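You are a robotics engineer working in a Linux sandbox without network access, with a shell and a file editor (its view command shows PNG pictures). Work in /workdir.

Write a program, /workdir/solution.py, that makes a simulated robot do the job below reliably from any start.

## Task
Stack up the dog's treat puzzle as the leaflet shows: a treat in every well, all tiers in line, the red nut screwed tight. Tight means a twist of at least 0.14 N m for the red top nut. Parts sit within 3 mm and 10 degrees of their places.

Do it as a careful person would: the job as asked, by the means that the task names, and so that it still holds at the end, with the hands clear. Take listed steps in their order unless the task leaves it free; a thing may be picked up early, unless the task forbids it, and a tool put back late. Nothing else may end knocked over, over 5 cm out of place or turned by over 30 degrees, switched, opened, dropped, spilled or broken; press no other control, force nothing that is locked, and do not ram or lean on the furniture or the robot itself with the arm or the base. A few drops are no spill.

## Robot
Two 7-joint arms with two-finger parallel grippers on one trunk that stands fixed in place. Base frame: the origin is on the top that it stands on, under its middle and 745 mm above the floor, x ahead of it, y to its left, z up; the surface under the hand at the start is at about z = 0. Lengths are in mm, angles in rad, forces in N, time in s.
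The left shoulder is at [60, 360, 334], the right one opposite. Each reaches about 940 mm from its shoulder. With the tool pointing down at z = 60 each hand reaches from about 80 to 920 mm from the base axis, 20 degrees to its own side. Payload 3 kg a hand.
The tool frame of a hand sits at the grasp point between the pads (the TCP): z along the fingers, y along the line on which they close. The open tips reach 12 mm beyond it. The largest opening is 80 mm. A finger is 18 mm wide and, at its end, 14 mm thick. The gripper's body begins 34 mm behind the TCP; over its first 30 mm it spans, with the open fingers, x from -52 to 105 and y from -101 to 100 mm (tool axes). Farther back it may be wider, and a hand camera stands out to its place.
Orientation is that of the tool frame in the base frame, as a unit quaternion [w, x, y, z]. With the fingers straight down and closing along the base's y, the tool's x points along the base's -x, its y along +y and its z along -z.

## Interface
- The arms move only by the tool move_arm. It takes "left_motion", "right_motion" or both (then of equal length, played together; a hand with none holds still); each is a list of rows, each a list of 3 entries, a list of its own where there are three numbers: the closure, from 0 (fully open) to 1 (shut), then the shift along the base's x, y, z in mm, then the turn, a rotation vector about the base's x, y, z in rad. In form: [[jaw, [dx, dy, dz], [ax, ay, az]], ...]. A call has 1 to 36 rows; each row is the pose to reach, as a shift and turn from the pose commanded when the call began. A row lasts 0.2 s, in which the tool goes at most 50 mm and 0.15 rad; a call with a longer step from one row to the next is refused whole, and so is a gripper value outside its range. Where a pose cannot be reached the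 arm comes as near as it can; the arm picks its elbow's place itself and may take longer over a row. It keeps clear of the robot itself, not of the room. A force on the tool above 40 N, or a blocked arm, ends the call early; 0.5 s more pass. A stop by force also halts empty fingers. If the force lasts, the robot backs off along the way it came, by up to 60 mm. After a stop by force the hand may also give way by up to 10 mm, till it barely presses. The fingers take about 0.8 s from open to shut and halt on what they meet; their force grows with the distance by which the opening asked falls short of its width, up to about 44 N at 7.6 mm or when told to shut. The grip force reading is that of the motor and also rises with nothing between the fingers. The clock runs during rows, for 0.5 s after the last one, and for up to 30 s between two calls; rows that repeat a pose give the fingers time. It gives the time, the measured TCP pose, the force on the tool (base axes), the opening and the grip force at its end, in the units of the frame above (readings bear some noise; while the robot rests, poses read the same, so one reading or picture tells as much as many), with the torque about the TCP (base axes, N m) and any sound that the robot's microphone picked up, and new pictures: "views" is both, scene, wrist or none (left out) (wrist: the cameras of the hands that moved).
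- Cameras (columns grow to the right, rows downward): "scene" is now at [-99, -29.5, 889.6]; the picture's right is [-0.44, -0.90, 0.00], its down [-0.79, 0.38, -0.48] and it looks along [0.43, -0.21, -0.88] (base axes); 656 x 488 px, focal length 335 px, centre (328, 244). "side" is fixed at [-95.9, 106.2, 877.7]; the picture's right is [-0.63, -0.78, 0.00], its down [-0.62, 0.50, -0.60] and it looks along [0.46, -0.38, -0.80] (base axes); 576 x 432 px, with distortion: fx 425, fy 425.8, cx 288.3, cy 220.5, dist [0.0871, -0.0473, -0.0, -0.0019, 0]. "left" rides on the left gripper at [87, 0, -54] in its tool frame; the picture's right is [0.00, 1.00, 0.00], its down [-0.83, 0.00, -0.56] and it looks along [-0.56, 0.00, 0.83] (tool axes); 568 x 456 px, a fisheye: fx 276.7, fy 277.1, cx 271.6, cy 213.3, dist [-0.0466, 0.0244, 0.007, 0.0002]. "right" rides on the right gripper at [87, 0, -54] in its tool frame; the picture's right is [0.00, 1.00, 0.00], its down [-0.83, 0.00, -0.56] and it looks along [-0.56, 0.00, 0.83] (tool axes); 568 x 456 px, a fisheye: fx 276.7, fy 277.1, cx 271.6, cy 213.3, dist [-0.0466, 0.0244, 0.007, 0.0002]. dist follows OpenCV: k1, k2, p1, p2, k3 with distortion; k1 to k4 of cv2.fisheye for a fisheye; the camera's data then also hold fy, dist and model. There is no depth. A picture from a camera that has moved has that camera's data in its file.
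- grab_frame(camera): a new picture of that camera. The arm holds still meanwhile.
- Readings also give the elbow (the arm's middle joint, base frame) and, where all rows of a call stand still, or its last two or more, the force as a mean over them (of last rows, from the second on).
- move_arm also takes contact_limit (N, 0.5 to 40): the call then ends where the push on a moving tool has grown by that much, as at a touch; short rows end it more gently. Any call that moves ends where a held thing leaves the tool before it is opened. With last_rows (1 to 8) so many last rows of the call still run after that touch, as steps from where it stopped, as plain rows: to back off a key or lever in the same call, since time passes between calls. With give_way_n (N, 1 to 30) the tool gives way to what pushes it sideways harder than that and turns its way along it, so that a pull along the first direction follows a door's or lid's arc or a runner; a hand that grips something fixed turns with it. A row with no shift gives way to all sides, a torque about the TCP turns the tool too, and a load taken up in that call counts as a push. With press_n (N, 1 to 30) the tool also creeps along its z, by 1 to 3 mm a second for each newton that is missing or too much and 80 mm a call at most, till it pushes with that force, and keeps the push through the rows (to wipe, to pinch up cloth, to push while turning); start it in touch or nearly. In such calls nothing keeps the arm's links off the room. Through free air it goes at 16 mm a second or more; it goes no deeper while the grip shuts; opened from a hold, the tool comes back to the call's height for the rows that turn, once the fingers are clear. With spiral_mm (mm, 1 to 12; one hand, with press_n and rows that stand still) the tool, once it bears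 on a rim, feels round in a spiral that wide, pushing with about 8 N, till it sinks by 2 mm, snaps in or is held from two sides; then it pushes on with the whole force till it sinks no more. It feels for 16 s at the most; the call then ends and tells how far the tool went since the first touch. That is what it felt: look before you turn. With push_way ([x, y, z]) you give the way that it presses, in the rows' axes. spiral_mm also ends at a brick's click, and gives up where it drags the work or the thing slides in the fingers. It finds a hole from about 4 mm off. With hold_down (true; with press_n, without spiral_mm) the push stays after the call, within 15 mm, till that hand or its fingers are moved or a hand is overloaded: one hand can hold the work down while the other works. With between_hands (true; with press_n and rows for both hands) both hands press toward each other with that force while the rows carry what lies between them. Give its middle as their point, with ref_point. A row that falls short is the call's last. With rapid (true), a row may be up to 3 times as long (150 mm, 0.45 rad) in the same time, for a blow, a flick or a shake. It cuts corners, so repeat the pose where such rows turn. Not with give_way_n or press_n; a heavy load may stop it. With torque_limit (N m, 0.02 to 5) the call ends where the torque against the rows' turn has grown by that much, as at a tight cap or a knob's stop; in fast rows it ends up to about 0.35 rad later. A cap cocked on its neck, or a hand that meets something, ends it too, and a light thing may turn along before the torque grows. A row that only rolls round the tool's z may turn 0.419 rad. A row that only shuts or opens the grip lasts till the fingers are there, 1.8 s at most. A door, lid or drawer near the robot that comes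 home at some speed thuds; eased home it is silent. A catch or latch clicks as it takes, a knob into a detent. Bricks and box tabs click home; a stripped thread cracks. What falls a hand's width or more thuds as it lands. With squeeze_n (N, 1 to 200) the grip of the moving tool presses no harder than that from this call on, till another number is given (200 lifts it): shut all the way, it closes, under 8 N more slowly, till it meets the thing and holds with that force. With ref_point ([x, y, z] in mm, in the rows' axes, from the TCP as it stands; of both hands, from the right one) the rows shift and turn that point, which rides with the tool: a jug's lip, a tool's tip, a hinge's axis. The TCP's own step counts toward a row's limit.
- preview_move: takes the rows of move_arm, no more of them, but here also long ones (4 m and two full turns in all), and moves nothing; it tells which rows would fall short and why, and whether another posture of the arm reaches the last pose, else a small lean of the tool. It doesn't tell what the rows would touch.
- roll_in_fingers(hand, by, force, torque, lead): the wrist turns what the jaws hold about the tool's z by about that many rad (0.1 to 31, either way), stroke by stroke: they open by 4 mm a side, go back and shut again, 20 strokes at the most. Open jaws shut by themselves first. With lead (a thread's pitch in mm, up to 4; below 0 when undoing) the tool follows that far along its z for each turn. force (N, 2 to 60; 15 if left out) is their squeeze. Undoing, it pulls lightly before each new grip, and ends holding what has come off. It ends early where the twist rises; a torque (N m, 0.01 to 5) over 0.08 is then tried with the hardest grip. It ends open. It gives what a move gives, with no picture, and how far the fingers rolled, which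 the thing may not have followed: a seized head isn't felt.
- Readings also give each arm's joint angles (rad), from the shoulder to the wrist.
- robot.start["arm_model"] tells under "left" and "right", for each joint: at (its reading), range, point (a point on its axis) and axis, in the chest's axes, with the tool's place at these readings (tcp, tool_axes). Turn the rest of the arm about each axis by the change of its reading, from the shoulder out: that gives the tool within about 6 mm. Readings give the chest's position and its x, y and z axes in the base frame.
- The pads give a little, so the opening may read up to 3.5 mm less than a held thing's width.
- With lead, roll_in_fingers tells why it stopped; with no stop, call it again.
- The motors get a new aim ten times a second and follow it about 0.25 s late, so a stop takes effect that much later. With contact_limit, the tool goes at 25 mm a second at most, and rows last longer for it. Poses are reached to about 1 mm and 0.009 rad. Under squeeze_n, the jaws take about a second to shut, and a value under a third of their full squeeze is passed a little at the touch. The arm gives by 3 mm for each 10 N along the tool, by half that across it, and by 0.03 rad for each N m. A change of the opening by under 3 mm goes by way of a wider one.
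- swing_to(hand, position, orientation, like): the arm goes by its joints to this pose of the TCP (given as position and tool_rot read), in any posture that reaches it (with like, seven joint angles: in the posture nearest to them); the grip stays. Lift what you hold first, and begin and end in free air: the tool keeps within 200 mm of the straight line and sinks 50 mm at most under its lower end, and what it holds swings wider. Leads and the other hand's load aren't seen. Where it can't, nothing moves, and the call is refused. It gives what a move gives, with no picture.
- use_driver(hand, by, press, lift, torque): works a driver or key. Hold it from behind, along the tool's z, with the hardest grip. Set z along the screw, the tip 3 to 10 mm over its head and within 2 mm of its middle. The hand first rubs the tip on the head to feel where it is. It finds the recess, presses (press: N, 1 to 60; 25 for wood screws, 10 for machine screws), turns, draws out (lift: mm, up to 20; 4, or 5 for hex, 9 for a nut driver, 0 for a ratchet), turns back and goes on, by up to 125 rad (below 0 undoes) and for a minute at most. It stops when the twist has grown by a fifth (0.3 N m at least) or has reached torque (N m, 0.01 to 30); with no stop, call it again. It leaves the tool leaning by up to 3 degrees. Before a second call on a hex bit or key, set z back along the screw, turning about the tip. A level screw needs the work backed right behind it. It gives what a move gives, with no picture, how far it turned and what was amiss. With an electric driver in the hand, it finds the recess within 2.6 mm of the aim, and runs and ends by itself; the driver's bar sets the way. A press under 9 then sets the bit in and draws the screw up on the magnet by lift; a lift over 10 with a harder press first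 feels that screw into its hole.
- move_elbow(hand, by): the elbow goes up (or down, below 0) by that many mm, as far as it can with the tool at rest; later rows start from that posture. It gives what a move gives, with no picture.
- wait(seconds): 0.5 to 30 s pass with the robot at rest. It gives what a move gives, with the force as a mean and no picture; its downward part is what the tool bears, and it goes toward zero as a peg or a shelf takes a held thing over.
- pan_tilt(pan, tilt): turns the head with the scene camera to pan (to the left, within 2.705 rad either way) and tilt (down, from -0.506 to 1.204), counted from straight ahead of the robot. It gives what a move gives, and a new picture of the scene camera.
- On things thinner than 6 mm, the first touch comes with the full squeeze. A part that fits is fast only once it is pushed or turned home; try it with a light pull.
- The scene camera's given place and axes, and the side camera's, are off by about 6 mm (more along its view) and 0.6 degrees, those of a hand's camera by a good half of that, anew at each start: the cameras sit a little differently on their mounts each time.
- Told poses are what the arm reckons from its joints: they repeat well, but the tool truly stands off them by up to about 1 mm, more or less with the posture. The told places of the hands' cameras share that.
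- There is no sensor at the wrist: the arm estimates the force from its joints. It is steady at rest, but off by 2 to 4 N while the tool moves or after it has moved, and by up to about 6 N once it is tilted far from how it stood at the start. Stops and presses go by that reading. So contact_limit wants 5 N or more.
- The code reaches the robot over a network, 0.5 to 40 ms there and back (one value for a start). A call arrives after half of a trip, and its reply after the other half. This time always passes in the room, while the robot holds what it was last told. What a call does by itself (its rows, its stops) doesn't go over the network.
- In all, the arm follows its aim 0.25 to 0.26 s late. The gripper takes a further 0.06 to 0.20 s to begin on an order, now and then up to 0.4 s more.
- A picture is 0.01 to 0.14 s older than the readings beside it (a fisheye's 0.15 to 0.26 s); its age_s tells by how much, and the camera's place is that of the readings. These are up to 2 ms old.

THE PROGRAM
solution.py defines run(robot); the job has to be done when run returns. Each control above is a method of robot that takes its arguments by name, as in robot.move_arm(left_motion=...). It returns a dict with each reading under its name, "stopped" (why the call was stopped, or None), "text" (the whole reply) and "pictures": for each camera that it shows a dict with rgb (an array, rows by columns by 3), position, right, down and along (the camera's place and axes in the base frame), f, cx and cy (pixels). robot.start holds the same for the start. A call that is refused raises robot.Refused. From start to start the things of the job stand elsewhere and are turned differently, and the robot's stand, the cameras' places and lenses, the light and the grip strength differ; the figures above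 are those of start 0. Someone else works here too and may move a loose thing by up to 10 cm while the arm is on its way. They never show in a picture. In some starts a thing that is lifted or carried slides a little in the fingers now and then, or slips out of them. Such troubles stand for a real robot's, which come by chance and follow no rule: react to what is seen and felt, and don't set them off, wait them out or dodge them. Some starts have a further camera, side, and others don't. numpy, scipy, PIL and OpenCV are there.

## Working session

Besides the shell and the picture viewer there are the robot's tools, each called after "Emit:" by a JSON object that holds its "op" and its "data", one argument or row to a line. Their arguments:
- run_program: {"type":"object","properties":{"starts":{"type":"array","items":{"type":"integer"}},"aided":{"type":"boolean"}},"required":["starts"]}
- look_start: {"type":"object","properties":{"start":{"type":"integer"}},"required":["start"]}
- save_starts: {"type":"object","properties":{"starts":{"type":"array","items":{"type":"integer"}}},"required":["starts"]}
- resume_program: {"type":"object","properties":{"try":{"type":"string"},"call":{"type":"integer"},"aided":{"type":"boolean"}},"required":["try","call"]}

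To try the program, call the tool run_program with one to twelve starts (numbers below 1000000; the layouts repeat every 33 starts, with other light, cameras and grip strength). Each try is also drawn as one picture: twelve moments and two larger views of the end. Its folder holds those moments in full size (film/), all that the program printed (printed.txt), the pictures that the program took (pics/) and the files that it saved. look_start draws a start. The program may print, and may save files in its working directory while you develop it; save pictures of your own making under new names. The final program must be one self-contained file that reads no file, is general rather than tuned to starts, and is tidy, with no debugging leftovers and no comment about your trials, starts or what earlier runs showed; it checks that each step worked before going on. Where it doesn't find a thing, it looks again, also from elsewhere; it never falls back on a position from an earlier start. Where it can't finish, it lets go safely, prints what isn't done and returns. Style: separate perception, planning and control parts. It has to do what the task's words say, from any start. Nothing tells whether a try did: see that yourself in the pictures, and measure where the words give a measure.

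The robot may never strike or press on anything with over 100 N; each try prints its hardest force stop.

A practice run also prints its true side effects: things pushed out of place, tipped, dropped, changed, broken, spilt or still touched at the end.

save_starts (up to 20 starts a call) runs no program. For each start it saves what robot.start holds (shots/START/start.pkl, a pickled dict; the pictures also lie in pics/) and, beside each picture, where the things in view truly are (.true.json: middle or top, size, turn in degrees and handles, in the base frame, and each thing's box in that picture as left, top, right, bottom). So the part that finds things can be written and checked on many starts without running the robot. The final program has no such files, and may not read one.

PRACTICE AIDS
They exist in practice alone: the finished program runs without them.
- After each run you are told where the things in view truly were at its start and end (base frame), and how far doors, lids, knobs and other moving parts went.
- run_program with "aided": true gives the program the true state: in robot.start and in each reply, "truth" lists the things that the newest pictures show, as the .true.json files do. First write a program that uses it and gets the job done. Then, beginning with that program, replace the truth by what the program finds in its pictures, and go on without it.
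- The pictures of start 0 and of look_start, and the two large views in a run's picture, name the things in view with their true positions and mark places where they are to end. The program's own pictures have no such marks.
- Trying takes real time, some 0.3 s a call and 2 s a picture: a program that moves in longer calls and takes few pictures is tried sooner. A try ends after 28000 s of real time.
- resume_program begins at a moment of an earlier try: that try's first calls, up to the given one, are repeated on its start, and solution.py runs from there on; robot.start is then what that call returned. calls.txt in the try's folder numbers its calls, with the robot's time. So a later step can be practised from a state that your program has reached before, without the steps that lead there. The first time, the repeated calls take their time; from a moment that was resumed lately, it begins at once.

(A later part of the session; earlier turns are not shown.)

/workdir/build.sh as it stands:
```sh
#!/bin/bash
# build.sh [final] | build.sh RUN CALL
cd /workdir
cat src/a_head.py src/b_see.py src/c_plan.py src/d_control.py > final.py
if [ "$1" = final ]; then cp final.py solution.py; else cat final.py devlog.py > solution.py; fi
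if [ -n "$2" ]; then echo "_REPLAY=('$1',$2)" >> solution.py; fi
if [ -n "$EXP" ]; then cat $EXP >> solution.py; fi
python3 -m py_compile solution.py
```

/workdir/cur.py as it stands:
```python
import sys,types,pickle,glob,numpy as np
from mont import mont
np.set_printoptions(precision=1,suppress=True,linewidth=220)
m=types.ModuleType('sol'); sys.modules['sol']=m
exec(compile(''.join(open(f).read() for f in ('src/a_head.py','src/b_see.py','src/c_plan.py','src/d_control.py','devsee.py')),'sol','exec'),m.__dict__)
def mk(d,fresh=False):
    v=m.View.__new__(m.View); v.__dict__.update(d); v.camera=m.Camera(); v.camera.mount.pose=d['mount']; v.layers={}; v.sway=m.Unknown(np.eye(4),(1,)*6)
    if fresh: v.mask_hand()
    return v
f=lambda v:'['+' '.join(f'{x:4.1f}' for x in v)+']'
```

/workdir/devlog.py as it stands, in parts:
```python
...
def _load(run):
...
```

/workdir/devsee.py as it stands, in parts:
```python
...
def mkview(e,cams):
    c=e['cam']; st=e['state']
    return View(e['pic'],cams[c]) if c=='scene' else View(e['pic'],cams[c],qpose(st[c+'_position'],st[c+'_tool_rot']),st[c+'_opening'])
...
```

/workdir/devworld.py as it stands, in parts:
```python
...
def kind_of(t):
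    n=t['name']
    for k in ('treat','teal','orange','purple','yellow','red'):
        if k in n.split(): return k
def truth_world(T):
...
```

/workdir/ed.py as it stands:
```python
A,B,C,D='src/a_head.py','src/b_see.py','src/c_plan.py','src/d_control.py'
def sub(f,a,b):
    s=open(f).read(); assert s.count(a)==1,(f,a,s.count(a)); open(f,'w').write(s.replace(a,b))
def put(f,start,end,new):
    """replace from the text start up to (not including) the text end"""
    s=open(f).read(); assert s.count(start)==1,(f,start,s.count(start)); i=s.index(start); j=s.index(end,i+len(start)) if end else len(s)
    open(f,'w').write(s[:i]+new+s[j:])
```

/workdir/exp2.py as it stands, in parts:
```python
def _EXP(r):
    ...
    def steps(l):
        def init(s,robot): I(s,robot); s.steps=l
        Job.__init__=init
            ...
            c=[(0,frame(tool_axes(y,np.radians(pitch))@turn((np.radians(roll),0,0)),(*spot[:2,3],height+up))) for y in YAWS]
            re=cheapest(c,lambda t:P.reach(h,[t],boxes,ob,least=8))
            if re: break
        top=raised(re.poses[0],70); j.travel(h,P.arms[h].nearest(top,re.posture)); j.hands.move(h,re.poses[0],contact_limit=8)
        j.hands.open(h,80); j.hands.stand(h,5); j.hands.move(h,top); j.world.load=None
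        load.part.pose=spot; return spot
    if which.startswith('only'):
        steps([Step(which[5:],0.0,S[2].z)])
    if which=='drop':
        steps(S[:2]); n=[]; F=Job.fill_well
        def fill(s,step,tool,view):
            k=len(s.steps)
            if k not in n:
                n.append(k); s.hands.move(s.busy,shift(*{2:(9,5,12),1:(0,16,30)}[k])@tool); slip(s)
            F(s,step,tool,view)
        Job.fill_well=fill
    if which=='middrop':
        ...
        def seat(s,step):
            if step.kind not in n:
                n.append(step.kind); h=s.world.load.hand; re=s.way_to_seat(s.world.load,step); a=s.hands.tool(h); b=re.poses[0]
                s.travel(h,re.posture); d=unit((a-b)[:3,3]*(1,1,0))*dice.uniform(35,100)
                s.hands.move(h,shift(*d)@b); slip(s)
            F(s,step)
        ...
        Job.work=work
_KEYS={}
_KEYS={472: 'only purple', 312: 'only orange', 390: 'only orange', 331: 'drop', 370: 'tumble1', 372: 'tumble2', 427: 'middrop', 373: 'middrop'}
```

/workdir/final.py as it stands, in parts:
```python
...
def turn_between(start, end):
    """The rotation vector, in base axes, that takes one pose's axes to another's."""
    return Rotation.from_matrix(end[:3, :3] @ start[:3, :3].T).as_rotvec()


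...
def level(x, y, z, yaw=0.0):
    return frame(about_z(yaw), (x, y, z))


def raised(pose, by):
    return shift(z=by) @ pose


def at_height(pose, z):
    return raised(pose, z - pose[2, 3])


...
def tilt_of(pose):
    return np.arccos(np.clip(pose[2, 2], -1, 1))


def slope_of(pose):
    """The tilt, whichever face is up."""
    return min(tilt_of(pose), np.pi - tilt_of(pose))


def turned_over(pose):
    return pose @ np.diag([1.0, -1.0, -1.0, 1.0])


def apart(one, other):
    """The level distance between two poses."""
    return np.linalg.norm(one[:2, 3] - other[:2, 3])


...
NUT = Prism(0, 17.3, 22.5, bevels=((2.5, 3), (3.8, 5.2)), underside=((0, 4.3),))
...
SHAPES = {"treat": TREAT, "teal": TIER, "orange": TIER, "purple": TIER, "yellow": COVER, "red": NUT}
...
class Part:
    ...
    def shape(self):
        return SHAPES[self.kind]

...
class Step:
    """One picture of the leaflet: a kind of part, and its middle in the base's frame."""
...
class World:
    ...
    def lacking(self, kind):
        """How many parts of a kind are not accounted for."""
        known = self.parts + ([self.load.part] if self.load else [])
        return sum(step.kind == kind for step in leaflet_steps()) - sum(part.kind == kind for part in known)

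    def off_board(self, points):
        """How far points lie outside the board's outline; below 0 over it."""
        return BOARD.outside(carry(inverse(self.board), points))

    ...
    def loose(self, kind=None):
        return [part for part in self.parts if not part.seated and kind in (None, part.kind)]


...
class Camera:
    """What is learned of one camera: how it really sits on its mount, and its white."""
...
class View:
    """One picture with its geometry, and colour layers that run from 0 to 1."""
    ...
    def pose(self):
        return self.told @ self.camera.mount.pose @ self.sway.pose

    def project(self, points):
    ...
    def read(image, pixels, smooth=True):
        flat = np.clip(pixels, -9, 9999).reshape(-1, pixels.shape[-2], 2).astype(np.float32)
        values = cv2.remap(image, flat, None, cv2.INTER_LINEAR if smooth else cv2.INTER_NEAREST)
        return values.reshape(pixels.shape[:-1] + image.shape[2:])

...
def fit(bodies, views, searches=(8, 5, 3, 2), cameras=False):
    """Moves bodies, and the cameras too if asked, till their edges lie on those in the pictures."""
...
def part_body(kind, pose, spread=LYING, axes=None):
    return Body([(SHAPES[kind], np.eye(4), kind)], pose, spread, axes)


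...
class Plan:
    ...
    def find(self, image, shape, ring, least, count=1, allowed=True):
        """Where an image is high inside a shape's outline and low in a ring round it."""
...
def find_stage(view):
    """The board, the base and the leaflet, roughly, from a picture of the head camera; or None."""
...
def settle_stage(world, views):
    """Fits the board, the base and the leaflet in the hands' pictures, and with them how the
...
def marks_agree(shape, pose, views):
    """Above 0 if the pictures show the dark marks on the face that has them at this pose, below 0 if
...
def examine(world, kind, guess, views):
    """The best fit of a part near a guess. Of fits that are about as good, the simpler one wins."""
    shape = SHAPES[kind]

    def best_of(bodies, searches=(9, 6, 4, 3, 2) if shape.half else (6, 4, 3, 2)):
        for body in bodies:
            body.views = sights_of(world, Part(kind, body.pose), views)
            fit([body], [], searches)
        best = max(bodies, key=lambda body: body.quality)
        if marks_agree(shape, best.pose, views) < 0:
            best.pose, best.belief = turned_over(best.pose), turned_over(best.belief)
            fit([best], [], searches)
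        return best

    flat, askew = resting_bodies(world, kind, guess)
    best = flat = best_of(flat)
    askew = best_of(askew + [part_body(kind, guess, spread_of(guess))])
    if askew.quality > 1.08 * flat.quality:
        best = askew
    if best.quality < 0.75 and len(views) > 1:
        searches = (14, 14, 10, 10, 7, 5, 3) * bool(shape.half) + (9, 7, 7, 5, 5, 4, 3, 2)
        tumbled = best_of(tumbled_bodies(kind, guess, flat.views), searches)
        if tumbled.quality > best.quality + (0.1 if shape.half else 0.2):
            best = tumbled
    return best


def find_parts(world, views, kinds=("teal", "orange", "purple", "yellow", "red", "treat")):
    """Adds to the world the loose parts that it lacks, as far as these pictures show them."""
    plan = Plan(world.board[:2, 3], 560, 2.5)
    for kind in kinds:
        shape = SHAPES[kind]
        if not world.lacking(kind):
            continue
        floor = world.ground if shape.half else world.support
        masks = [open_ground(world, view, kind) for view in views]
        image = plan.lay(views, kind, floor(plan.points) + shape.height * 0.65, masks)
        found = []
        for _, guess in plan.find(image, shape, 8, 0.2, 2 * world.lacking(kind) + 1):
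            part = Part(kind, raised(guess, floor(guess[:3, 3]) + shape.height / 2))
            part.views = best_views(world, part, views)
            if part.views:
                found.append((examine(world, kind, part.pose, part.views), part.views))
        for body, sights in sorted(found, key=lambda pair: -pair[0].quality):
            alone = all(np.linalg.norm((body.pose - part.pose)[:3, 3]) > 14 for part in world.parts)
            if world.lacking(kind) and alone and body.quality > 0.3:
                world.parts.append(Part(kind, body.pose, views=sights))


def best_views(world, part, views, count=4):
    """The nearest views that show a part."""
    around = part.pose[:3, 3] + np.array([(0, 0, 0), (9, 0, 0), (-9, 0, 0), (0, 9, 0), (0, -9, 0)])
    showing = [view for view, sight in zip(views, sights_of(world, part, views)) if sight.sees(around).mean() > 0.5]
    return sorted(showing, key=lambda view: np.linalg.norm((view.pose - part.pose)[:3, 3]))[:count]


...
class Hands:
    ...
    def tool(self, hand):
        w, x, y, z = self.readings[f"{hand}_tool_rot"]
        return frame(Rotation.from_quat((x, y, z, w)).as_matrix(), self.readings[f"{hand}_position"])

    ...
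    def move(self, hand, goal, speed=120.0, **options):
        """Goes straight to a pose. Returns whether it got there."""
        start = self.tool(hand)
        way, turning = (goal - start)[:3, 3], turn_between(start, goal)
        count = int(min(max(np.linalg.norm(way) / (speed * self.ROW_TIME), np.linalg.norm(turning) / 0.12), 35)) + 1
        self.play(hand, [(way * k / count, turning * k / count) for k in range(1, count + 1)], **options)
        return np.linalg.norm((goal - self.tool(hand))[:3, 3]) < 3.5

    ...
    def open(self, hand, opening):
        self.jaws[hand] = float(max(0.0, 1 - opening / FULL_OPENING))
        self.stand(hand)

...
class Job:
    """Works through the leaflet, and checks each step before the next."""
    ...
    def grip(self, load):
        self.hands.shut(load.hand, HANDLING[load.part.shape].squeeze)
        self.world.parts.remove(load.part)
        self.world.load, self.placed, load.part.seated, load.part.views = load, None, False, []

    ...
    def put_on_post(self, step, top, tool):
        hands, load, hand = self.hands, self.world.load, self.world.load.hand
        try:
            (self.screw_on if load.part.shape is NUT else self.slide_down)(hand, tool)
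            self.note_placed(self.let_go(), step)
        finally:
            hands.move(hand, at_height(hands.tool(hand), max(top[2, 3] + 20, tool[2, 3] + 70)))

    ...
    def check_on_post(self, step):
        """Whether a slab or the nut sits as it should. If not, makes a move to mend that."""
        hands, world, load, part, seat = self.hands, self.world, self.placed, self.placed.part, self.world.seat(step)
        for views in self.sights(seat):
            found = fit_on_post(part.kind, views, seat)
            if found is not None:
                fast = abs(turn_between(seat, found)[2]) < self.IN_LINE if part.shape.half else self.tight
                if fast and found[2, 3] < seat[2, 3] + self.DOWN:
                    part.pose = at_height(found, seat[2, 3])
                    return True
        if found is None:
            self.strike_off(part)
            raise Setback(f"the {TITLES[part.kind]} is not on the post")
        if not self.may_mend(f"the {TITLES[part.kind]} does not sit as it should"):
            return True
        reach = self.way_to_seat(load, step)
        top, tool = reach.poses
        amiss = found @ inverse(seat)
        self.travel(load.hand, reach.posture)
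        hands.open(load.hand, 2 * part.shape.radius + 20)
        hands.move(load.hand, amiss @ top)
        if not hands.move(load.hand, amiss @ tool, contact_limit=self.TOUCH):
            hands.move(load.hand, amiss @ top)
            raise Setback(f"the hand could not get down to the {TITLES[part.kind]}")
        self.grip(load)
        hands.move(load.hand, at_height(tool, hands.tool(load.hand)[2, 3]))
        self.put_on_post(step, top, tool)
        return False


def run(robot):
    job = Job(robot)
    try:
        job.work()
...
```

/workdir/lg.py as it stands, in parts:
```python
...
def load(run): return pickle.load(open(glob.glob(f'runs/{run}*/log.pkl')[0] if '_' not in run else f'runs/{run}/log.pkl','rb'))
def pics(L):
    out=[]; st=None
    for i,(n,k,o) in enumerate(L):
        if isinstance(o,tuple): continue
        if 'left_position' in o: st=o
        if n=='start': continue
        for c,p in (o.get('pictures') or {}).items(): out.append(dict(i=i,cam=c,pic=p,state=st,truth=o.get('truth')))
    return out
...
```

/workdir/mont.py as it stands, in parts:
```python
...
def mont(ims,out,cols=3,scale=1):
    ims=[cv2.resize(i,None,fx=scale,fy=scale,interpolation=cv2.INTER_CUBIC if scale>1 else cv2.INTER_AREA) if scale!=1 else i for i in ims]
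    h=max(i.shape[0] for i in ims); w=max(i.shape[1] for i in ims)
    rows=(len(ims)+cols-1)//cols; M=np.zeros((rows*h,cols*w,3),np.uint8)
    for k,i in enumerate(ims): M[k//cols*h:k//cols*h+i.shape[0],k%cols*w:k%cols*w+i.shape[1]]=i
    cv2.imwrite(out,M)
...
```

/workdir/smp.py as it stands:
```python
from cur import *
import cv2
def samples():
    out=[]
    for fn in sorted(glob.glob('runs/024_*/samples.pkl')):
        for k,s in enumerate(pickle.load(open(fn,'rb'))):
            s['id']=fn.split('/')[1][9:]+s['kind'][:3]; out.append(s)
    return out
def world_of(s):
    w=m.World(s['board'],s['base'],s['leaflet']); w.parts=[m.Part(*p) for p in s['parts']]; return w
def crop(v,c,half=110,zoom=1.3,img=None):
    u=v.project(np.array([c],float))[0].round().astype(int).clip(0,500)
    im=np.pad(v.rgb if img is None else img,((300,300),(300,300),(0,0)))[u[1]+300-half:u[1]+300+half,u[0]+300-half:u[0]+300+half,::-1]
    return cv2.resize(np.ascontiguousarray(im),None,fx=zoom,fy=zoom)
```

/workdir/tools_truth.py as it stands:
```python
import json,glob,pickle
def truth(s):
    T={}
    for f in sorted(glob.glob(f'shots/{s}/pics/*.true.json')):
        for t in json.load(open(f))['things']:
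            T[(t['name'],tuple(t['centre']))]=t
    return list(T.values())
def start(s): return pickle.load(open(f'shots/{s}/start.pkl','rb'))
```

```bash
cd /workdir && cat lg.py; cat > t_marks.py <<'EOF'
from cur import *
from tools_truth import truth
exec(compile(open('devworld.py').read(),'w','exec'),m.__dict__)
import time
runs=[r[5:] for r in sorted(glob.glob('runs/*')) if r[5:8] in ('013','014','015','019','020','022','023')][int(sys.argv[1])::2]
for run in runs:
    try: L=m.load(run)
    except Exception as e: print(run,'no log',e); continue
    cams={c:m.Camera() for c in ('scene','left','right')}; t0=time.time()
    w=m.find_stage(m.View(L[0][2]['pictures']['scene'],cams['scene']))
    E=[e for e in m.pics(L) if e['cam']!='scene']; V=[m.mkview(e,cams) for e in E[:10]]
    m.settle_stage(w,V); m.find_parts(w,V); T=m.truth_world(truth(int(run.split('start')[1])%33)); out=[]
    for p in T.parts:
        c=[q for q in w.parts if q.kind==p.kind and m.apart(q.pose,p.pose)<15]
        if not c: out.append(f'MISS-{p.kind}'); continue
        q=c[0]; a=m.tilt_of(p.pose); b=m.slope_of(q.pose) if p.kind=='treat' else m.tilt_of(q.pose); e=np.linalg.norm((p.pose-q.pose)[:3,3])
        if abs(a-b)>(.2 if p.kind in('treat','red') else .05) or e>2.5: out.append(f'BAD-{p.kind} {np.degrees(a):.0f}>{np.degrees(b):.0f} e{e:.1f}')
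        if p.kind!='treat':
            votes=[m.marks_agree(q.shape,q.pose,[v]) for v in q.views]; out.append(f'{p.kind[:3]} {sum(votes):.1f}/{min(votes):.1f}')
    print(run,*out,f'{time.time()-t0:.0f}s',flush=True)
EOF
export OMP_NUM_THREADS=1; timeout 570 python3 t_marks.py 0 > p0.txt 2>&1 & timeout 570 python3 t_marks.py 1 > p1.txt 2>&1; wait; cat p0.txt p1.txt
```

```text
import pickle,glob
def load(run): return pickle.load(open(glob.glob(f'runs/{run}*/log.pkl')[0] if '_' not in run else f'runs/{run}/log.pkl','rb'))
def pics(L):
    out=[]; st=None
    for i,(n,k,o) in enumerate(L):
        if isinstance(o,tuple): continue
        if 'left_position' in o: st=o
        if n=='start': continue
        for c,p in (o.get('pictures') or {}).items(): out.append(dict(i=i,cam=c,pic=p,state=st,truth=o.get('truth')))
    return out
if __name__=='__main__':
    import sys,cv2; from mont import mont
    P=pics(load(sys.argv[1])); idx=eval(sys.argv[2]); ims=[]
    for i in idx:
        if i<len(P):
            im=P[i]['pic']['rgb'][:400 if P[i]['cam']!='scene' else 488,:,::-1].copy(); cv2.putText(im,f"{i} {P[i]['cam'][0]} c{P[i]['i']}",(3,25),0,.9,(0,0,255),2); ims.append(im if P[i]['cam']!='scene' else cv2.resize(im,(538,400)))
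    mont(ims,'v/a.png',int(sys.argv[3]),float(sys.argv[4])); print(len(P),'pictures')
013_start26 tea 4.3/0.7 ora 4.7/0.8 pur 5.0/1.5 yel 6.8/1.5 BAD-treat 0>0 e2.6 BAD-treat 0>0 e3.2 MISS-treat red 3.0/0.6 25s
014_start1 BAD-teal 8>8 e2.7 tea 5.3/0.5 BAD-orange 0>1 e3.1 ora 3.3/1.5 BAD-purple 5>6 e2.7 pur 3.0/1.2 yel 5.3/0.7 BAD-treat 0>0 e2.7 BAD-treat 0>0 e2.6 red 3.4/0.7 20s
014_start20 BAD-teal 0>0 e5.0 tea 7.0/1.6 ora 5.0/0.0 pur 5.3/0.9 BAD-yellow 0>2 e5.4 yel 6.4/1.3 BAD-treat 0>0 e3.7 red 3.4/0.8 30s
014_start22 tea 6.4/1.3 ora 4.9/0.4 pur 3.3/0.8 yel 5.8/0.7 red 3.6/0.8 22s
014_start3 tea 4.9/0.0 ora 4.5/0.0 pur 4.3/1.1 yel 5.9/0.7 BAD-treat 33>33 e3.3 MISS-treat red 3.3/0.7 20s
014_start6 tea 2.6/0.0 BAD-orange 0>0 e2.7 ora 3.8/0.9 BAD-purple 0>0 e3.1 pur 1.4/1.4 BAD-yellow 0>0 e2.9 yel 3.0/0.5 BAD-treat 0>0 e10.8 red 3.7/0.8 19s
015_start1 no log [Errno 2] No such file or directory: 'runs/015_start1/log.pkl'
015_start4 no log [Errno 2] No such file or directory: 'runs/015_start4/log.pkl'
019_start10 no log [Errno 2] No such file or directory: 'runs/019_start10/log.pkl'
019_start31 no log [Errno 2] No such file or directory: 'runs/019_start31/log.pkl'
Traceback (most recent call last):
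  File "/workdir/t_marks.py", line 10, in <module>
    w=m.find_stage(m.View(L[0][2]['pictures']['scene'],cams['scene']))
                   ~~~~~~^^^^^^^^^^^^^^^^^^^^^^^^^^^^^^^^^^^^^^^^^^^^
  File "sol", line 386, in __init__
  File "sol", line 390, in mask_hand
IndexError: too many indices for array: array is 0-dimensional, but 2 were indexed
013_start5 tea 6.3/0.9 ora 3.0/1.2 BAD-purple 10>10 e3.3 pur 1.1/1.1 yel 2.8/0.0 BAD-treat 0>0 e2.5 red 3.4/0.8 20s
014_start16 tea 4.8/0.7 ora 5.3/0.8 BAD-purple 0>0 e2.9 pur 3.4/1.5 yel 5.0/0.6 BAD-treat 0>0 e2.8 red 2.3/0.0 20s
014_start21 tea 6.1/1.2 BAD-orange 0>1 e3.1 ora 6.0/0.9 BAD-purple 0>0 e2.7 pur 5.3/0.9 BAD-yellow 0>0 e2.7 yel 4.8/0.7 red 3.3/0.7 22s
014_start29 tea 6.5/1.5 ora 5.2/0.6 BAD-purple 0>0 e3.3 pur 1.8/1.8 yel 6.8/1.4 BAD-treat 0>0 e2.8 red 3.2/0.7 18s
014_start32 tea 5.3/0.6 ora 5.6/0.6 pur 3.5/0.0 yel 5.0/0.6 red 3.1/0.5 21s
014_start9 BAD-teal 8>10 e2.6 tea 5.1/0.9 ora 5.0/0.9 pur 3.4/1.5 yel 5.9/0.8 BAD-treat 0>0 e2.7 BAD-treat 0>0 e2.8 BAD-treat 0>0 e3.2 BAD-red 0>0 e2.9 red 3.5/0.8 18s
015_start11 no log [Errno 2] No such file or directory: 'runs/015_start11/log.pkl'
015_start7 no log [Errno 2] No such file or directory: 'runs/015_start7/log.pkl'
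019_start11 no log [Errno 2] No such file or directory: 'runs/019_start11/log.pkl'
019_start4 no log [Errno 2] No such file or directory: 'runs/019_start4/log.pkl'
Traceback (most recent call last):
  File "/workdir/t_marks.py", line 10, in <module>
    w=m.find_stage(m.View(L[0][2]['pictures']['scene'],cams['scene']))
                   ~~~~~~^^^^^^^^^^^^^^^^^^^^^^^^^^^^^^^^^^^^^^^^^^^^
  File "sol", line 386, in __init__
  File "sol", line 390, in mask_hand
IndexError: too many indices for array: array is 0-dimensional, but 2 were indexed
```

```bash
cd /workdir && cat > t_marks.py <<'EOF'
from cur import *
from tools_truth import truth
exec(compile(open('devworld.py').read(),'w','exec'),m.__dict__); exec(compile(open('devlog.py').read(),'w','exec'),m.__dict__)
import time,os
runs=[r[5:] for r in sorted(glob.glob('runs/*')) if r[5:8] in sys.argv[2].split(',') and os.path.exists(r+'/log.pkl')][int(sys.argv[1])::2]
for run in runs:
    L=m._load(run)
    cams={c:m.Camera() for c in ('scene','left','right')}; t0=time.time()
    w=m.find_stage(m.View(L[0][2]['pictures']['scene'],cams['scene']))
    E=[e for e in m.pics(L) if e['cam']!='scene']; V=[m.mkview(e,cams) for e in E[:10]]
    m.settle_stage(w,V); m.find_parts(w,V); T=m.truth_world(truth(int(run.split('start')[1])%33)); out=[]
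    for p in T.parts:
        c=[q for q in w.parts if q.kind==p.kind and m.apart(q.pose,p.pose)<15]
        if not c: out.append(f'MISS-{p.kind}'); continue
        q=c[0]; a=m.tilt_of(p.pose); b=m.slope_of(q.pose) if p.kind=='treat' else m.tilt_of(q.pose); e=np.linalg.norm((p.pose-q.pose)[:3,3])
        if abs(a-b)>(.2 if p.kind in('treat','red') else .05) or e>3.5: out.append(f'BAD-{p.kind} {np.degrees(a):.0f}>{np.degrees(b):.0f} e{e:.1f}')
        if p.kind!='treat':
            votes=[m.marks_agree(q.shape,q.pose,[v]) for v in q.views]; out.append(f'{p.kind[:3]} {sum(votes):.1f}/{min(votes):.1f}')
    n=0; neg=[]
    for e in E[10:]:
        v=None
        for t in e['truth'] or []:
            k=m.kind_of(t)
            if k in (None,'treat') or t['tilt']>2 or np.linalg.norm(np.subtract(t['centre'],e['pic']['position']))>230: continue
            if np.linalg.norm(np.subtract(t['centre'],e['state'][e['cam']+'_position']))<20: continue
            if k!='red' and m.apart(m.level(*t['centre']),w.base)<20 and any(m.kind_of(u) and np.linalg.norm(np.subtract(u['centre'],t['centre'])[:2])<60 and u['centre'][2]>t['centre'][2] for u in e['truth']): continue
            v=v or m.mkview(e,cams); b=m.part_body(k,m.level(*t['centre'],np.radians(t['yaw']))); m.fit([b],[v],(6,4,3,2))
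            if b.quality<.4 or b.seen<.3: continue
            x=m.marks_agree(m.SHAPES[k],b.pose,[v]); n+=1
            if x<0: neg.append(f"{k[:3]}@{e['i']} {x:.1f} z{t['centre'][2]:.0f}")
    print(run,*out,'| close',n,'neg',*neg,f'{time.time()-t0:.0f}s',flush=True)
EOF
export OMP_NUM_THREADS=1; timeout 570 python3 t_marks.py 0 020,021,022,023,024 > p0.txt 2>&1 & timeout 570 python3 t_marks.py 1 020,021,022,023,024 > p1.txt 2>&1; wait; cat p0.txt p1.txt
```

```text
020_start19 tea 2.7/0.8 ora 3.7/0.7 pur 4.5/0.5 yel 2.7/0.0 red 2.5/0.0 | close 45 neg 29s
020_start4 tea 2.2/0.0 ora 5.3/0.8 pur 5.6/1.0 yel 6.6/1.3 red 3.4/0.6 | close 38 neg 34s
021_start1 tea 2.5/0.0 ora 5.2/0.6 pur 4.5/0.7 yel 4.9/0.8 red 1.4/0.0 | close 16 neg 23s
021_start4 BAD-teal 7>10 e2.4 tea 2.2/0.0 ora 5.3/0.8 pur 5.6/1.0 yel 6.6/1.3 BAD-treat 0>0 e3.5 red 3.4/0.6 | close 70 neg 35s
022_start13 tea 2.9/0.5 ora 3.9/0.7 pur 5.5/1.0 yel 4.2/0.6 red 3.2/0.7 | close 33 neg 25s
022_start18 tea 3.2/0.5 ora 6.3/1.2 pur 3.9/0.5 yel 5.0/0.0 red 2.7/0.6 | close 36 neg 23s
022_start31 BAD-teal 8>9 e4.6 tea 2.1/0.0 ora 6.8/1.4 pur 5.6/1.0 yel 5.8/0.7 red 3.6/0.9 | close 37 neg 25s
023_start1 tea 2.5/0.0 ora 5.2/0.6 pur 4.5/0.7 yel 4.9/0.8 red 1.4/0.0 | close 10 neg 22s
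023_start19 tea 2.7/0.8 ora 3.7/0.6 pur 4.5/0.5 yel 2.7/0.0 red 3.4/0.8 | close 10 neg 27s
023_start4 tea 2.2/0.0 ora 5.3/0.8 pur 5.6/1.0 yel 6.6/1.3 BAD-treat 0>0 e3.6 red 3.4/0.6 | close 34 neg 32s
023_start6 tea 4.1/0.6 ora 5.8/0.9 pur 5.7/1.3 yel 5.0/0.0 BAD-treat 0>27 e4.6 red 3.5/0.8 | close 51 neg 35s
024_start0 tea 3.4/0.4 ora 5.9/0.9 pur 5.9/1.1 yel 5.4/0.8 BAD-treat 0>0 e3.7 red 3.7/0.9 | close 29 neg 23s
024_start16 tea 5.2/0.7 ora 5.8/0.9 pur 5.4/1.0 yel 5.0/0.0 red 2.7/0.4 | close 32 neg 27s
024_start21 tea 3.2/0.4 ora 5.9/0.9 pur 6.2/1.2 BAD-yellow 0>0 e3.7 yel 3.8/0.7 BAD-treat 0>0 e3.5 red 3.4/0.7 | close 45 neg 23s
024_start25 tea 2.4/0.0 ora 5.1/0.0 pur 3.0/0.0 yel 2.7/0.0 red 3.6/0.8 | close 13 neg yel@109 -0.6 z17 26s
020_start31 BAD-teal 8>9 e4.3 tea 2.1/0.0 ora 6.8/1.4 pur 5.6/1.0 yel 5.8/0.7 red 3.6/0.9 | close 31 neg 30s
020_start7 tea 2.7/0.0 ora 6.7/1.3 pur 2.8/0.0 yel 5.4/0.9 red 3.4/0.7 | close 35 neg 23s
021_start3 tea 2.5/0.0 ora 6.7/1.3 pur 4.4/0.7 yel 6.5/1.3 red 3.3/0.7 | close 17 neg 26s
021_start5 BAD-teal 6>6 e3.6 tea 2.1/0.3 ora 5.6/0.9 pur 3.4/0.0 BAD-yellow 7>7 e4.7 yel 2.5/0.1 BAD-treat 0>0 e3.7 red 2.6/0.0 | close 4 neg 37s
022_start15 tea 3.5/0.7 ora 5.7/0.8 pur 3.0/0.0 yel 4.3/0.8 red 3.5/0.7 | close 34 neg 24s
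022_start2 tea 4.5/0.5 ora 6.6/1.3 pur 5.8/1.0 yel 2.7/0.5 MISS-treat red 3.0/0.7 | close 32 neg 21s
022_start7 tea 2.7/0.0 ora 6.7/1.3 pur 2.8/0.0 yel 5.4/0.9 red 3.4/0.7 | close 36 neg 19s
023_start13 tea 2.9/0.5 ora 3.8/0.7 pur 5.5/1.0 yel 4.2/0.6 red 3.2/0.7 | close 7 neg 24s
023_start3 tea 2.5/0.0 ora 6.7/1.3 pur 4.4/0.7 yel 6.5/1.3 red 3.3/0.7 | close 34 neg 27s
023_start5 BAD-teal 6>6 e3.7 tea 2.1/0.3 ora 5.6/0.9 pur 3.4/0.0 BAD-yellow 7>7 e4.5 yel 2.5/0.1 BAD-treat 0>0 e3.7 red 2.6/0.0 | close 4 neg 34s
023_start8 tea 4.7/0.6 BAD-orange 0>3 e3.7 ora 5.3/0.9 pur 4.2/0.8 yel 3.2/0.0 red 3.2/0.7 | close 14 neg 26s
024_start12 tea 4.3/0.7 ora 5.4/0.9 pur 5.9/1.1 yel 5.0/0.0 BAD-red 0>14 e2.0 red 3.8/0.9 | close 36 neg 24s
024_start20 tea 5.1/0.5 ora 6.6/1.3 pur 5.8/1.1 yel 5.6/0.6 MISS-treat red 2.4/0.5 | close 35 neg 27s
024_start23 tea 4.7/0.5 ora 6.4/1.3 pur 4.4/0.5 yel 3.4/0.0 red 2.9/0.6 | close 42 neg 28s
024_start9 tea 2.8/0.5 ora 5.0/0.8 pur 5.4/0.9 yel 4.5/0.0 BAD-treat 0>0 e3.8 red 2.0/0.0 | close 20 neg 21s
```

```bash
cd /workdir && head -1 runs/022_start2/trace.txt runs/024_start20/trace.txt runs/023_start6/trace.txt; cat > z2.py <<'EOF'
from cur import *
from tools_truth import truth
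exec(compile(open('devworld.py').read(),'w','exec'),m.__dict__); exec(compile(open('devlog.py').read(),'w','exec'),m.__dict__)
for run in sys.argv[1:]:
    L=m._load(run); cams={c:m.Camera() for c in ('scene','left','right')}
    w=m.find_stage(m.View(L[0][2]['pictures']['scene'],cams['scene']))
    E=[e for e in m.pics(L) if e['cam']!='scene']; V=[m.mkview(e,cams) for e in E[:10]]
    m.settle_stage(w,V); m.find_parts(w,V); T=m.truth_world(truth(int(run.split('start')[1])%33))
    for p in T.loose('treat'):
        c=[q for q in w.parts if q.kind==p.kind and m.apart(q.pose,p.pose)<15]
        if not c or m.slope_of(c[0].pose)>.1:
            bv=m.best_views(w,p,V); b=bv and m.examine(w,'treat',p.pose,bv)
            print(run,p.pose[:3,3],np.degrees(m.tilt_of(p.pose)),'off board',w.off_board(p.pose[:3,3]),len(bv),b and (b.quality,b.pose[:3,3],np.degrees(m.tilt_of(b.pose))),len(c))
            ims=[]
            for v in bv:
                u=v.project(p.pose[None,:3,3])[0].astype(int); import cv2
                ims.append(cv2.resize(np.pad(v.rgb,((60,60),(60,60),(0,0)))[u[1]:u[1]+120,u[0]:u[0]+120,::-1],None,fx=2,fy=2))
            if ims: mont(ims,f'v/{run}.png',4,1)
    print([ (q.pose[:3,3]) for q in w.loose('treat') if min(m.apart(q.pose,p.pose) for p in T.loose('treat'))>15])
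EOF
python3 z2.py 022_start2 024_start20 023_start6
```

```text
==> runs/022_start2/trace.txt <==
32 t63 survey 13 parts; mounts [-0.0 1.6 1.2] [0.3 0.0 2.1]

==> runs/024_start20/trace.txt <==
32 t60 survey 13 parts; mounts [4.0 -1.1 -0.4] [2.4 0.1 4.8]

==> runs/023_start6/trace.txt <==
32 t55 survey 13 parts; mounts [-2.0 -0.4 -8.1] [3.2 1.2 9.5]
022_start2 [216.  57.  12.] 89.99999999999999 off board 17.48758387001527 4 (np.float64(0.796739466365332), array([216.2,  59.3,  11.9]), np.float64(90.90383613597538)) 0
[]
024_start20 [ 662. -425.   12.] 90.0 off board 19.289060986667096 4 (np.float64(0.7073076672271146), array([ 663.3, -426. ,   11.9]), np.float64(89.99992561434281)) 0
024_start20 [228.  59.  12.] 32.99999999999999 off board 9.817349479718814 4 (np.float64(0.8474391046945293), array([226.8,  60.3,  12.6]), np.float64(33.188577739985924)) 1
[array([ 814.7, -476.8,   46.8])]
023_start6 [ 364.  -425.     7.5] 0.0 off board 13.605072279608692 4 (np.float64(0.7986975026152708), array([ 365.6, -425.1,   12.2]), np.float64(30.777438876074612)) 1
023_start6 [ 578. -495.   13.] 39.0 off board 7.569514794045347 3 (np.float64(0.8891876425928801), array([ 580.4, -497.8,   11.7]), np.float64(40.34269842997652)) 1
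023_start6 [ 547. -530.   12.] 29.999999999999993 off board 10.41848420578782 4 (np.float64(0.8899422055234254), array([ 549.1, -531.5,   12.5]), np.float64(32.49487221908146)) 1
[]
```

```bash
cd /workdir && cat > z3.py <<'EOF'
from cur import *
from tools_truth import truth
exec(compile(open('devworld.py').read(),'w','exec'),m.__dict__); exec(compile(open('devlog.py').read(),'w','exec'),m.__dict__)
for run in sys.argv[1:]:
    L=m._load(run); cams={c:m.Camera() for c in ('scene','left','right')}
    w=m.find_stage(m.View(L[0][2]['pictures']['scene'],cams['scene']))
    E=[e for e in m.pics(L) if e['cam']!='scene']; V=[m.mkview(e,cams) for e in E[:10]]
    m.settle_stage(w,V); T=m.truth_world(truth(int(run.split('start')[1])%33)); X=m.examine
    def ex(w,k,g,v):
        b=X(w,k,g,v)
        if k=='treat': print(run,g[:3,3],len(v),f'q {b.quality:.2f}',b.pose[:3,3],f'{np.degrees(m.tilt_of(b.pose)):.0f}',f'd {min(m.apart(b.pose,p.pose) for p in T.loose(k)):.0f}')
        return b
    m.examine=ex; m.find_parts(w,V); m.examine=X
EOF
python3 z3.py 022_start2 024_start20; diff <(sed -n '/^def find_parts/,/^# ---- following/p' src_023/b_see.py) <(sed -n '/^def find_parts/,/^# ---- following/p' src/b_see.py)
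```

```text
022_start2 [ 422.2 -132.3   17.5] 4 q 0.96 [ 422.5 -132.2   17.5] 0 d 2
022_start2 [ 554.7 -292.3   17.5] 4 q 0.97 [ 555.7 -293.    17.5] 0 d 2
022_start2 [ 269.7 -352.3    7.5] 4 q 0.95 [ 270.3 -352.     7.5] 0 d 1
022_start2 [ 374.7 -459.8    7.5] 4 q 0.94 [ 374.1 -460.1    7.5] 0 d 1
022_start2 [169.7  45.2   7.5] 4 q 0.92 [171.2  44.3   7.5] 0 d 2
022_start2 [  92.2 -189.8    7.5] 4 q 0.94 [  90.  -191.1    7.5] 0 d 1
022_start2 [ 419.7 -527.3    7.5] 4 q 0.93 [ 420.8 -529.7    7.5] 0 d 2
022_start2 [209.7  67.7   7.5] 4 q 0.94 [171.5  44.    7.9] 4 d 2
024_start20 [ 486.3 -145.1   17.5] 4 q 0.96 [ 486.1 -144.2   17.5] 0 d 1
024_start20 [433.8 -92.6  17.5] 4 q 0.94 [433.4 -93.1  17.5] 0 d 1
024_start20 [ 391.3 -157.6   17.5] 4 q 0.96 [ 391.5 -156.4   17.5] 0 d 1
024_start20 [ 593.8 -495.1    7.5] 4 q 0.81 [ 594.6 -494.4    7.5] 0 d 2
024_start20 [143.8  -7.6   7.5] 4 q 0.92 [145.5 -10.6   7.5] 0 d 3
024_start20 [ 316.3 -355.1   17.5] 4 q 0.89 [ 319.4 -353.8   17.5] 0 d 1
024_start20 [221.3  64.9   7.5] 4 q 0.85 [226.8  60.3  12.6] 33 d 2
024_start20 [ 668.8 -430.1    7.5] 4 q 0.51 [ 667.  -429.3    7.5] 0 d 7
024_start20 [ 846.3 -490.1    7.5] 1 q 0.58 [ 847.9 -491.1   11.9] 90 d 197
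024_start20 [ 813.8 -520.1    7.5] 2 q 0.82 [ 814.7 -476.8   46.8] 52 d 161
024_start20 [ 741.3 -592.6    7.5] 2 q 0.55 [ 712.5 -535.8   84.8] 60 d 122
024_start20 [ 763.8 -570.1    7.5] 2 q 0.16 [ 766.7 -571.1   11.9] 90 d 180
024_start20 [176.3 329.9   7.5] 1 q 0.46 [174.2 342.   11.9] 90 d 288
13,15c13,16
<             hiding = world.occluders(guess, floor(guess[:3, 3]) + 15 * bool(shape.half))
<             sights = best_views([view.without(hiding) for view in views], guess)
<             found.append((examine(world, kind, guess, sights), sights))
---
>             part = Part(kind, raised(guess, floor(guess[:3, 3]) + shape.height / 2))
>             part.views = best_views(world, part, views)
>             if part.views:
>                 found.append((examine(world, kind, part.pose, part.views), part.views))
22,26c23,27
< def best_views(views, pose, count=4):
<     """The nearest views that show a place."""
<     around = pose[:3, 3] + np.array([(0, 0, 10), (9, 0, 10), (-9, 0, 10), (0, 9, 10), (0, -9, 10)])
<     showing = [view for view in views if view.sees(around).mean() > 0.5]
<     return sorted(showing, key=lambda view: np.linalg.norm(view.pose[:3, 3] - pose[:3, 3]))[:count]
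---
> def best_views(world, part, views, count=4):
>     """The nearest views that show a part."""
>     around = part.pose[:3, 3] + np.array([(0, 0, 0), (9, 0, 0), (-9, 0, 0), (0, 9, 0), (0, -9, 0)])
>     showing = [view for view, sight in zip(views, sights_of(world, part, views)) if sight.sees(around).mean() > 0.5]
>     return sorted(showing, key=lambda view: np.linalg.norm((view.pose - part.pose)[:3, 3]))[:count]
```

View /workdir/v/023_start6.png

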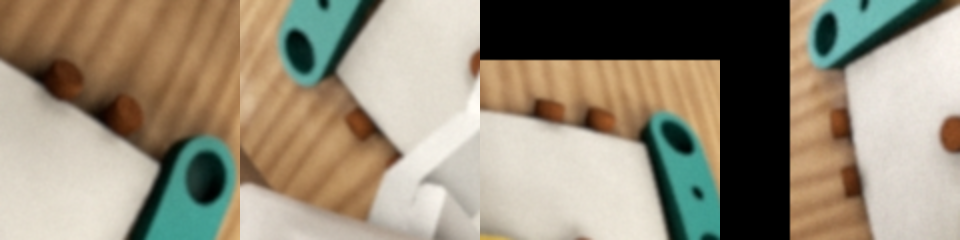

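```bash
cd /workdir && cat > e.py <<'EOF'
from ed import *
sub(B,'''        if tumbled.quality > best.quality + (0.1 if shape.half else 0.2):
            best = tumbled
''','''        near = apart(tumbled.pose, guess) < shape.half + shape.radius + 8
        if near and tumbled.quality > best.quality + (0.1 if shape.half else 0.2):
            best = tumbled
''')
put(B,'        for _, guess in plan.find(image, shape, 8, 0.2,','def best_views','''        for score, guess in plan.find(image, shape, 8, 0.2, 2 * world.lacking(kind) + 1):
            part = Part(kind, raised(guess, floor(guess[:3, 3]) + shape.height / 2))
            part.views = best_views(world, part, views)
            if part.views:
                body = examine(world, kind, part.pose, part.views)
                part.pose = body.pose
                found += [(body.quality + score, part)] * int(body.quality > 0.3)
        for _, part in sorted(found, key=lambda pair: -pair[0]):
            alone = all(np.linalg.norm((part.pose - other.pose)[:3, 3]) > 14 for other in world.parts)
            if world.lacking(kind) and alone:
                world.parts.append(part)


''')
EOF
python3 e.py; cat >> z3.py <<'EOF'
    print([round(min(m.apart(q.pose,p.pose) for p in T.loose('treat'))) for q in w.loose('treat')])
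EOF
sed -i 's/    m.examine=ex; /    F=m.Plan.peaks; m.Plan.peaks=lambda *a:(o:=F(*a),print(np.array([x[0] for x in o])*10))[0]; m.examine=ex; /; s/m.examine=X/m.examine=X; m.Plan.peaks=F/' z3.py; export OMP_NUM_THREADS=1; python3 z3.py 022_start2 024_start20 > p0.txt & python3 t_drop.py all > p1.txt; wait; cat p0.txt p1.txt
```

```text
[6.8 2.5]
[5.3]
[5.6]
[8.4]
[8.5 5.2 4.5]
[9.9 9.6 9.6 9.4 9.  8.6 8.2 7.4]
022_start2 [ 422.2 -132.3   17.5] 4 q 0.96 [ 422.5 -132.2   17.5] 0 d 2
022_start2 [ 554.7 -292.3   17.5] 4 q 0.97 [ 555.7 -293.    17.5] 0 d 2
022_start2 [ 269.7 -352.3    7.5] 4 q 0.95 [ 270.3 -352.     7.5] 0 d 1
022_start2 [ 374.7 -459.8    7.5] 4 q 0.94 [ 374.1 -460.1    7.5] 0 d 1
022_start2 [169.7  45.2   7.5] 4 q 0.92 [171.2  44.3   7.5] 0 d 2
022_start2 [  92.2 -189.8    7.5] 4 q 0.94 [  90.  -191.1    7.5] 0 d 1
022_start2 [ 419.7 -527.3    7.5] 4 q 0.93 [ 420.8 -529.7    7.5] 0 d 2
022_start2 [209.7  67.7   7.5] 4 q 0.68 [215.8  59.8  11.9] 90 d 3
[2, 2, 1, 1, 2, 1, 2, 3]
[6.2]
[6.]
[5.6 3. ]
[8.4]
[7.5 7.1 5.3]
[9.8 9.8 9.7 9.  8.7 8.4 6.3 5.5 5.  3.6 3.  2.8 2.3]
024_start20 [ 486.3 -145.1   17.5] 4 q 0.96 [ 486.1 -144.2   17.5] 0 d 1
024_start20 [433.8 -92.6  17.5] 4 q 0.94 [433.4 -93.1  17.5] 0 d 1
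024_start20 [ 391.3 -157.6   17.5] 4 q 0.96 [ 391.5 -156.4   17.5] 0 d 1
024_start20 [ 593.8 -495.1    7.5] 4 q 0.81 [ 594.6 -494.4    7.5] 0 d 2
024_start20 [143.8  -7.6   7.5] 4 q 0.92 [145.5 -10.6   7.5] 0 d 3
024_start20 [ 316.3 -355.1   17.5] 4 q 0.89 [ 319.4 -353.8   17.5] 0 d 1
024_start20 [221.3  64.9   7.5] 4 q 0.85 [226.8  60.3  12.6] 33 d 2
024_start20 [ 668.8 -430.1    7.5] 4 q 0.51 [ 667.  -429.3    7.5] 0 d 7
024_start20 [ 846.3 -490.1    7.5] 1 q 0.58 [ 847.9 -491.1   11.9] 90 d 197
024_start20 [ 813.8 -520.1    7.5] 2 q 0.25 [ 813.8 -519.8    7.5] 0 d 179
024_start20 [ 741.3 -592.6    7.5] 2 q 0.23 [ 742.8 -596.1   11.9] 90 d 182
024_start20 [ 763.8 -570.1    7.5] 2 q 0.16 [ 766.7 -571.1   11.9] 90 d 180
024_start20 [176.3 329.9   7.5] 1 q 0.46 [174.2 342.   11.9] 90 d 288
[1, 1, 1, 3, 1, 2, 2, 197]
0tre BAD 4 [-100.5 -94.0 -40.1] tilt 90/0 q 0.49 4.4s
12tea BAD 4 [ 0.4  0.2  0.8] tilt 165/172 q 0.67 2.5s
16tre NOT FOUND 90 [np.float64(0.28)]
20tre BAD 4 [ 1.3 -1.6 -5.5] tilt 0/20 q 0.73 2.5s
9pur BAD 4 [ 0.2 -1.7  0.3] tilt 153/165 q 0.71 2.5s
bad 5
```

```bash
cd /workdir && cat > e.py <<'EOF'
from ed import *
sub(B,'found += [(body.quality + score, part)]','found += [(body.quality + score + 0.05 * len(part.views), part)]')
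sub(B,'def best_of(bodies, searches=(9, 6, 4, 3, 2) if shape.half else (6, 4, 3, 2)):','def best_of(bodies, searches=(9, 6, 4, 3, 2)):')
EOF
python3 e.py; export OMP_NUM_THREADS=1; timeout 570 python3 t_marks.py 0 022,023,024 > p0.txt 2>&1 & timeout 570 python3 t_marks.py 1 022,023,024 > p1.txt 2>&1; wait; cat p0.txt p1.txt | sed 's/ [a-z]* [0-9.]*\/[0-9.]*//g'
```

```text
022_start13 | close 33 neg 23s
022_start18 | close 36 neg 23s
022_start31 BAD-teal 8>9 e4.6 | close 37 neg 28s
023_start1 | close 10 neg 24s
023_start19 | close 10 neg 28s
023_start4 BAD-treat 0>0 e3.6 | close 34 neg 34s
023_start6 BAD-treat 0>27 e4.5 | close 51 neg 32s
024_start0 BAD-treat 0>0 e3.7 | close 29 neg 22s
024_start16 | close 32 neg 28s
024_start21 BAD-yellow 0>0 e3.7 | close 45 neg 26s
024_start25 | close 13 neg yel@109 -0.6 z17 31s
022_start15 | close 34 neg 22s
022_start2 | close 32 neg 20s
022_start7 | close 36 neg 23s
023_start13 | close 7 neg 26s
023_start3 | close 34 neg 27s
023_start5 BAD-teal 6>6 e3.7 BAD-yellow 7>7 e4.5 BAD-treat 0>0 e3.7 | close 4 neg 35s
023_start8 | close 14 neg 25s
024_start12 | close 36 neg 23s
024_start20 BAD-treat 90>0 e7.7 | close 35 neg 26s
024_start23 | close 42 neg 31s
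024_start9 BAD-treat 0>0 e3.8 | close 20 neg 24s
```

```bash
cd /workdir && cat > e.py <<'EOF'
from ed import *
sub(D,'''                fast = abs(turn_between(seat, found)[2]) < self.IN_LINE if part.shape.half else self.tight
                if fast and found[2, 3] < seat[2, 3] + self.DOWN:
''','''                top_up = marks_agree(part.shape, found, views) >= 0
                fast = abs(turn_between(seat, found)[2]) < self.IN_LINE if part.shape.half else self.tight
                if top_up and fast and found[2, 3] < seat[2, 3] + self.DOWN:
''')
sub(D,'''        self.grip(load)
        hands.move(load.hand, at_height(tool, hands.tool(load.hand)[2, 3]))
        self.put_on_post(step, top, tool)
        return False
''','''        self.grip(load)
        hands.move(load.hand, at_height(tool, hands.tool(load.hand)[2, 3]))
        if top_up or part.shape is NUT and self.tight:
            self.put_on_post(step, top, tool)
        else:
            load.in_hand, load.square = turned_over(load.in_hand), False
            hands.move(load.hand, top)
        return False
''')
sub(D,"top_up = marks_agree(part.shape, found, views) >= 0","top_up = marks_agree(part.shape, found, views) >= 0 or part.shape is NUT and self.tight")
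sub(D,"        if top_up or part.shape is NUT and self.tight:\n","        if top_up:\n")
s=open('exp2.py').read()
s=s.replace("    if which=='drop':","""    if which.startswith('fake') or which.startswith('blind'):
        kind=which.split()[1]; steps([S[12] if kind=='red' else Step(kind,0.0,34+SHAPES[kind].height/2)]); M=G['marks_agree']; st=[0]
        def marks(shape,pose,views):
            v=M(shape,pose,views); t=truth(kind)
            if t and t[0][1]>150 and not st[0]: st[0]=1; print('   truly inverted at',len(r.log))
            if t and which[0]=='b' and st[0]==1 and t[0][0][2]>40 and not JOB[0].world.load: st[0]=2
            mine=shape is SHAPES[kind] and t and np.linalg.norm(pose[:2,3]-t[0][0][:2])<40
            return -v if mine and st[0]<=(which[0]=='b') else v
        G['marks_agree']=marks; JOB=[]; W=Job.work
        Job.work=lambda j:(JOB.append(j),W(j))
    L=Job.lay_down
    def lay(j,*a):
        k=j.world.load.part.kind; n=len(r.log); t=np.degrees(tilt_of(j.world.load.part.pose)); L(j,*a); print(f'{n}-{len(r.log)} laid {k} (was {t:.0f})')
    Job.lay_down=lay; U=Job.study
    def study(j,part):
        U(j,part); p=j.world.loose(part.kind)[-1:]; print(len(r.log),'studied',part.kind,[(f(x.pose[:3,3]),round(np.degrees(tilt_of(x.pose)))) for x in p],'true',truth(part.kind) if part.kind!='treat' else '')
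    Job.study=study
    if which=='drop':""")
s=s[:s.index('_KEYS={}')]+"_KEYS={406:'fake teal',402:'fake yellow',331:'fake red',368:'blind purple',427:'middrop',373:'middrop',365:'middrop',430:'middrop'}\n"
open('exp2.py','w').write(s)
EOF
python3 e.py; EXP=exp2.py ./build.sh
```

```text
(no output)
```

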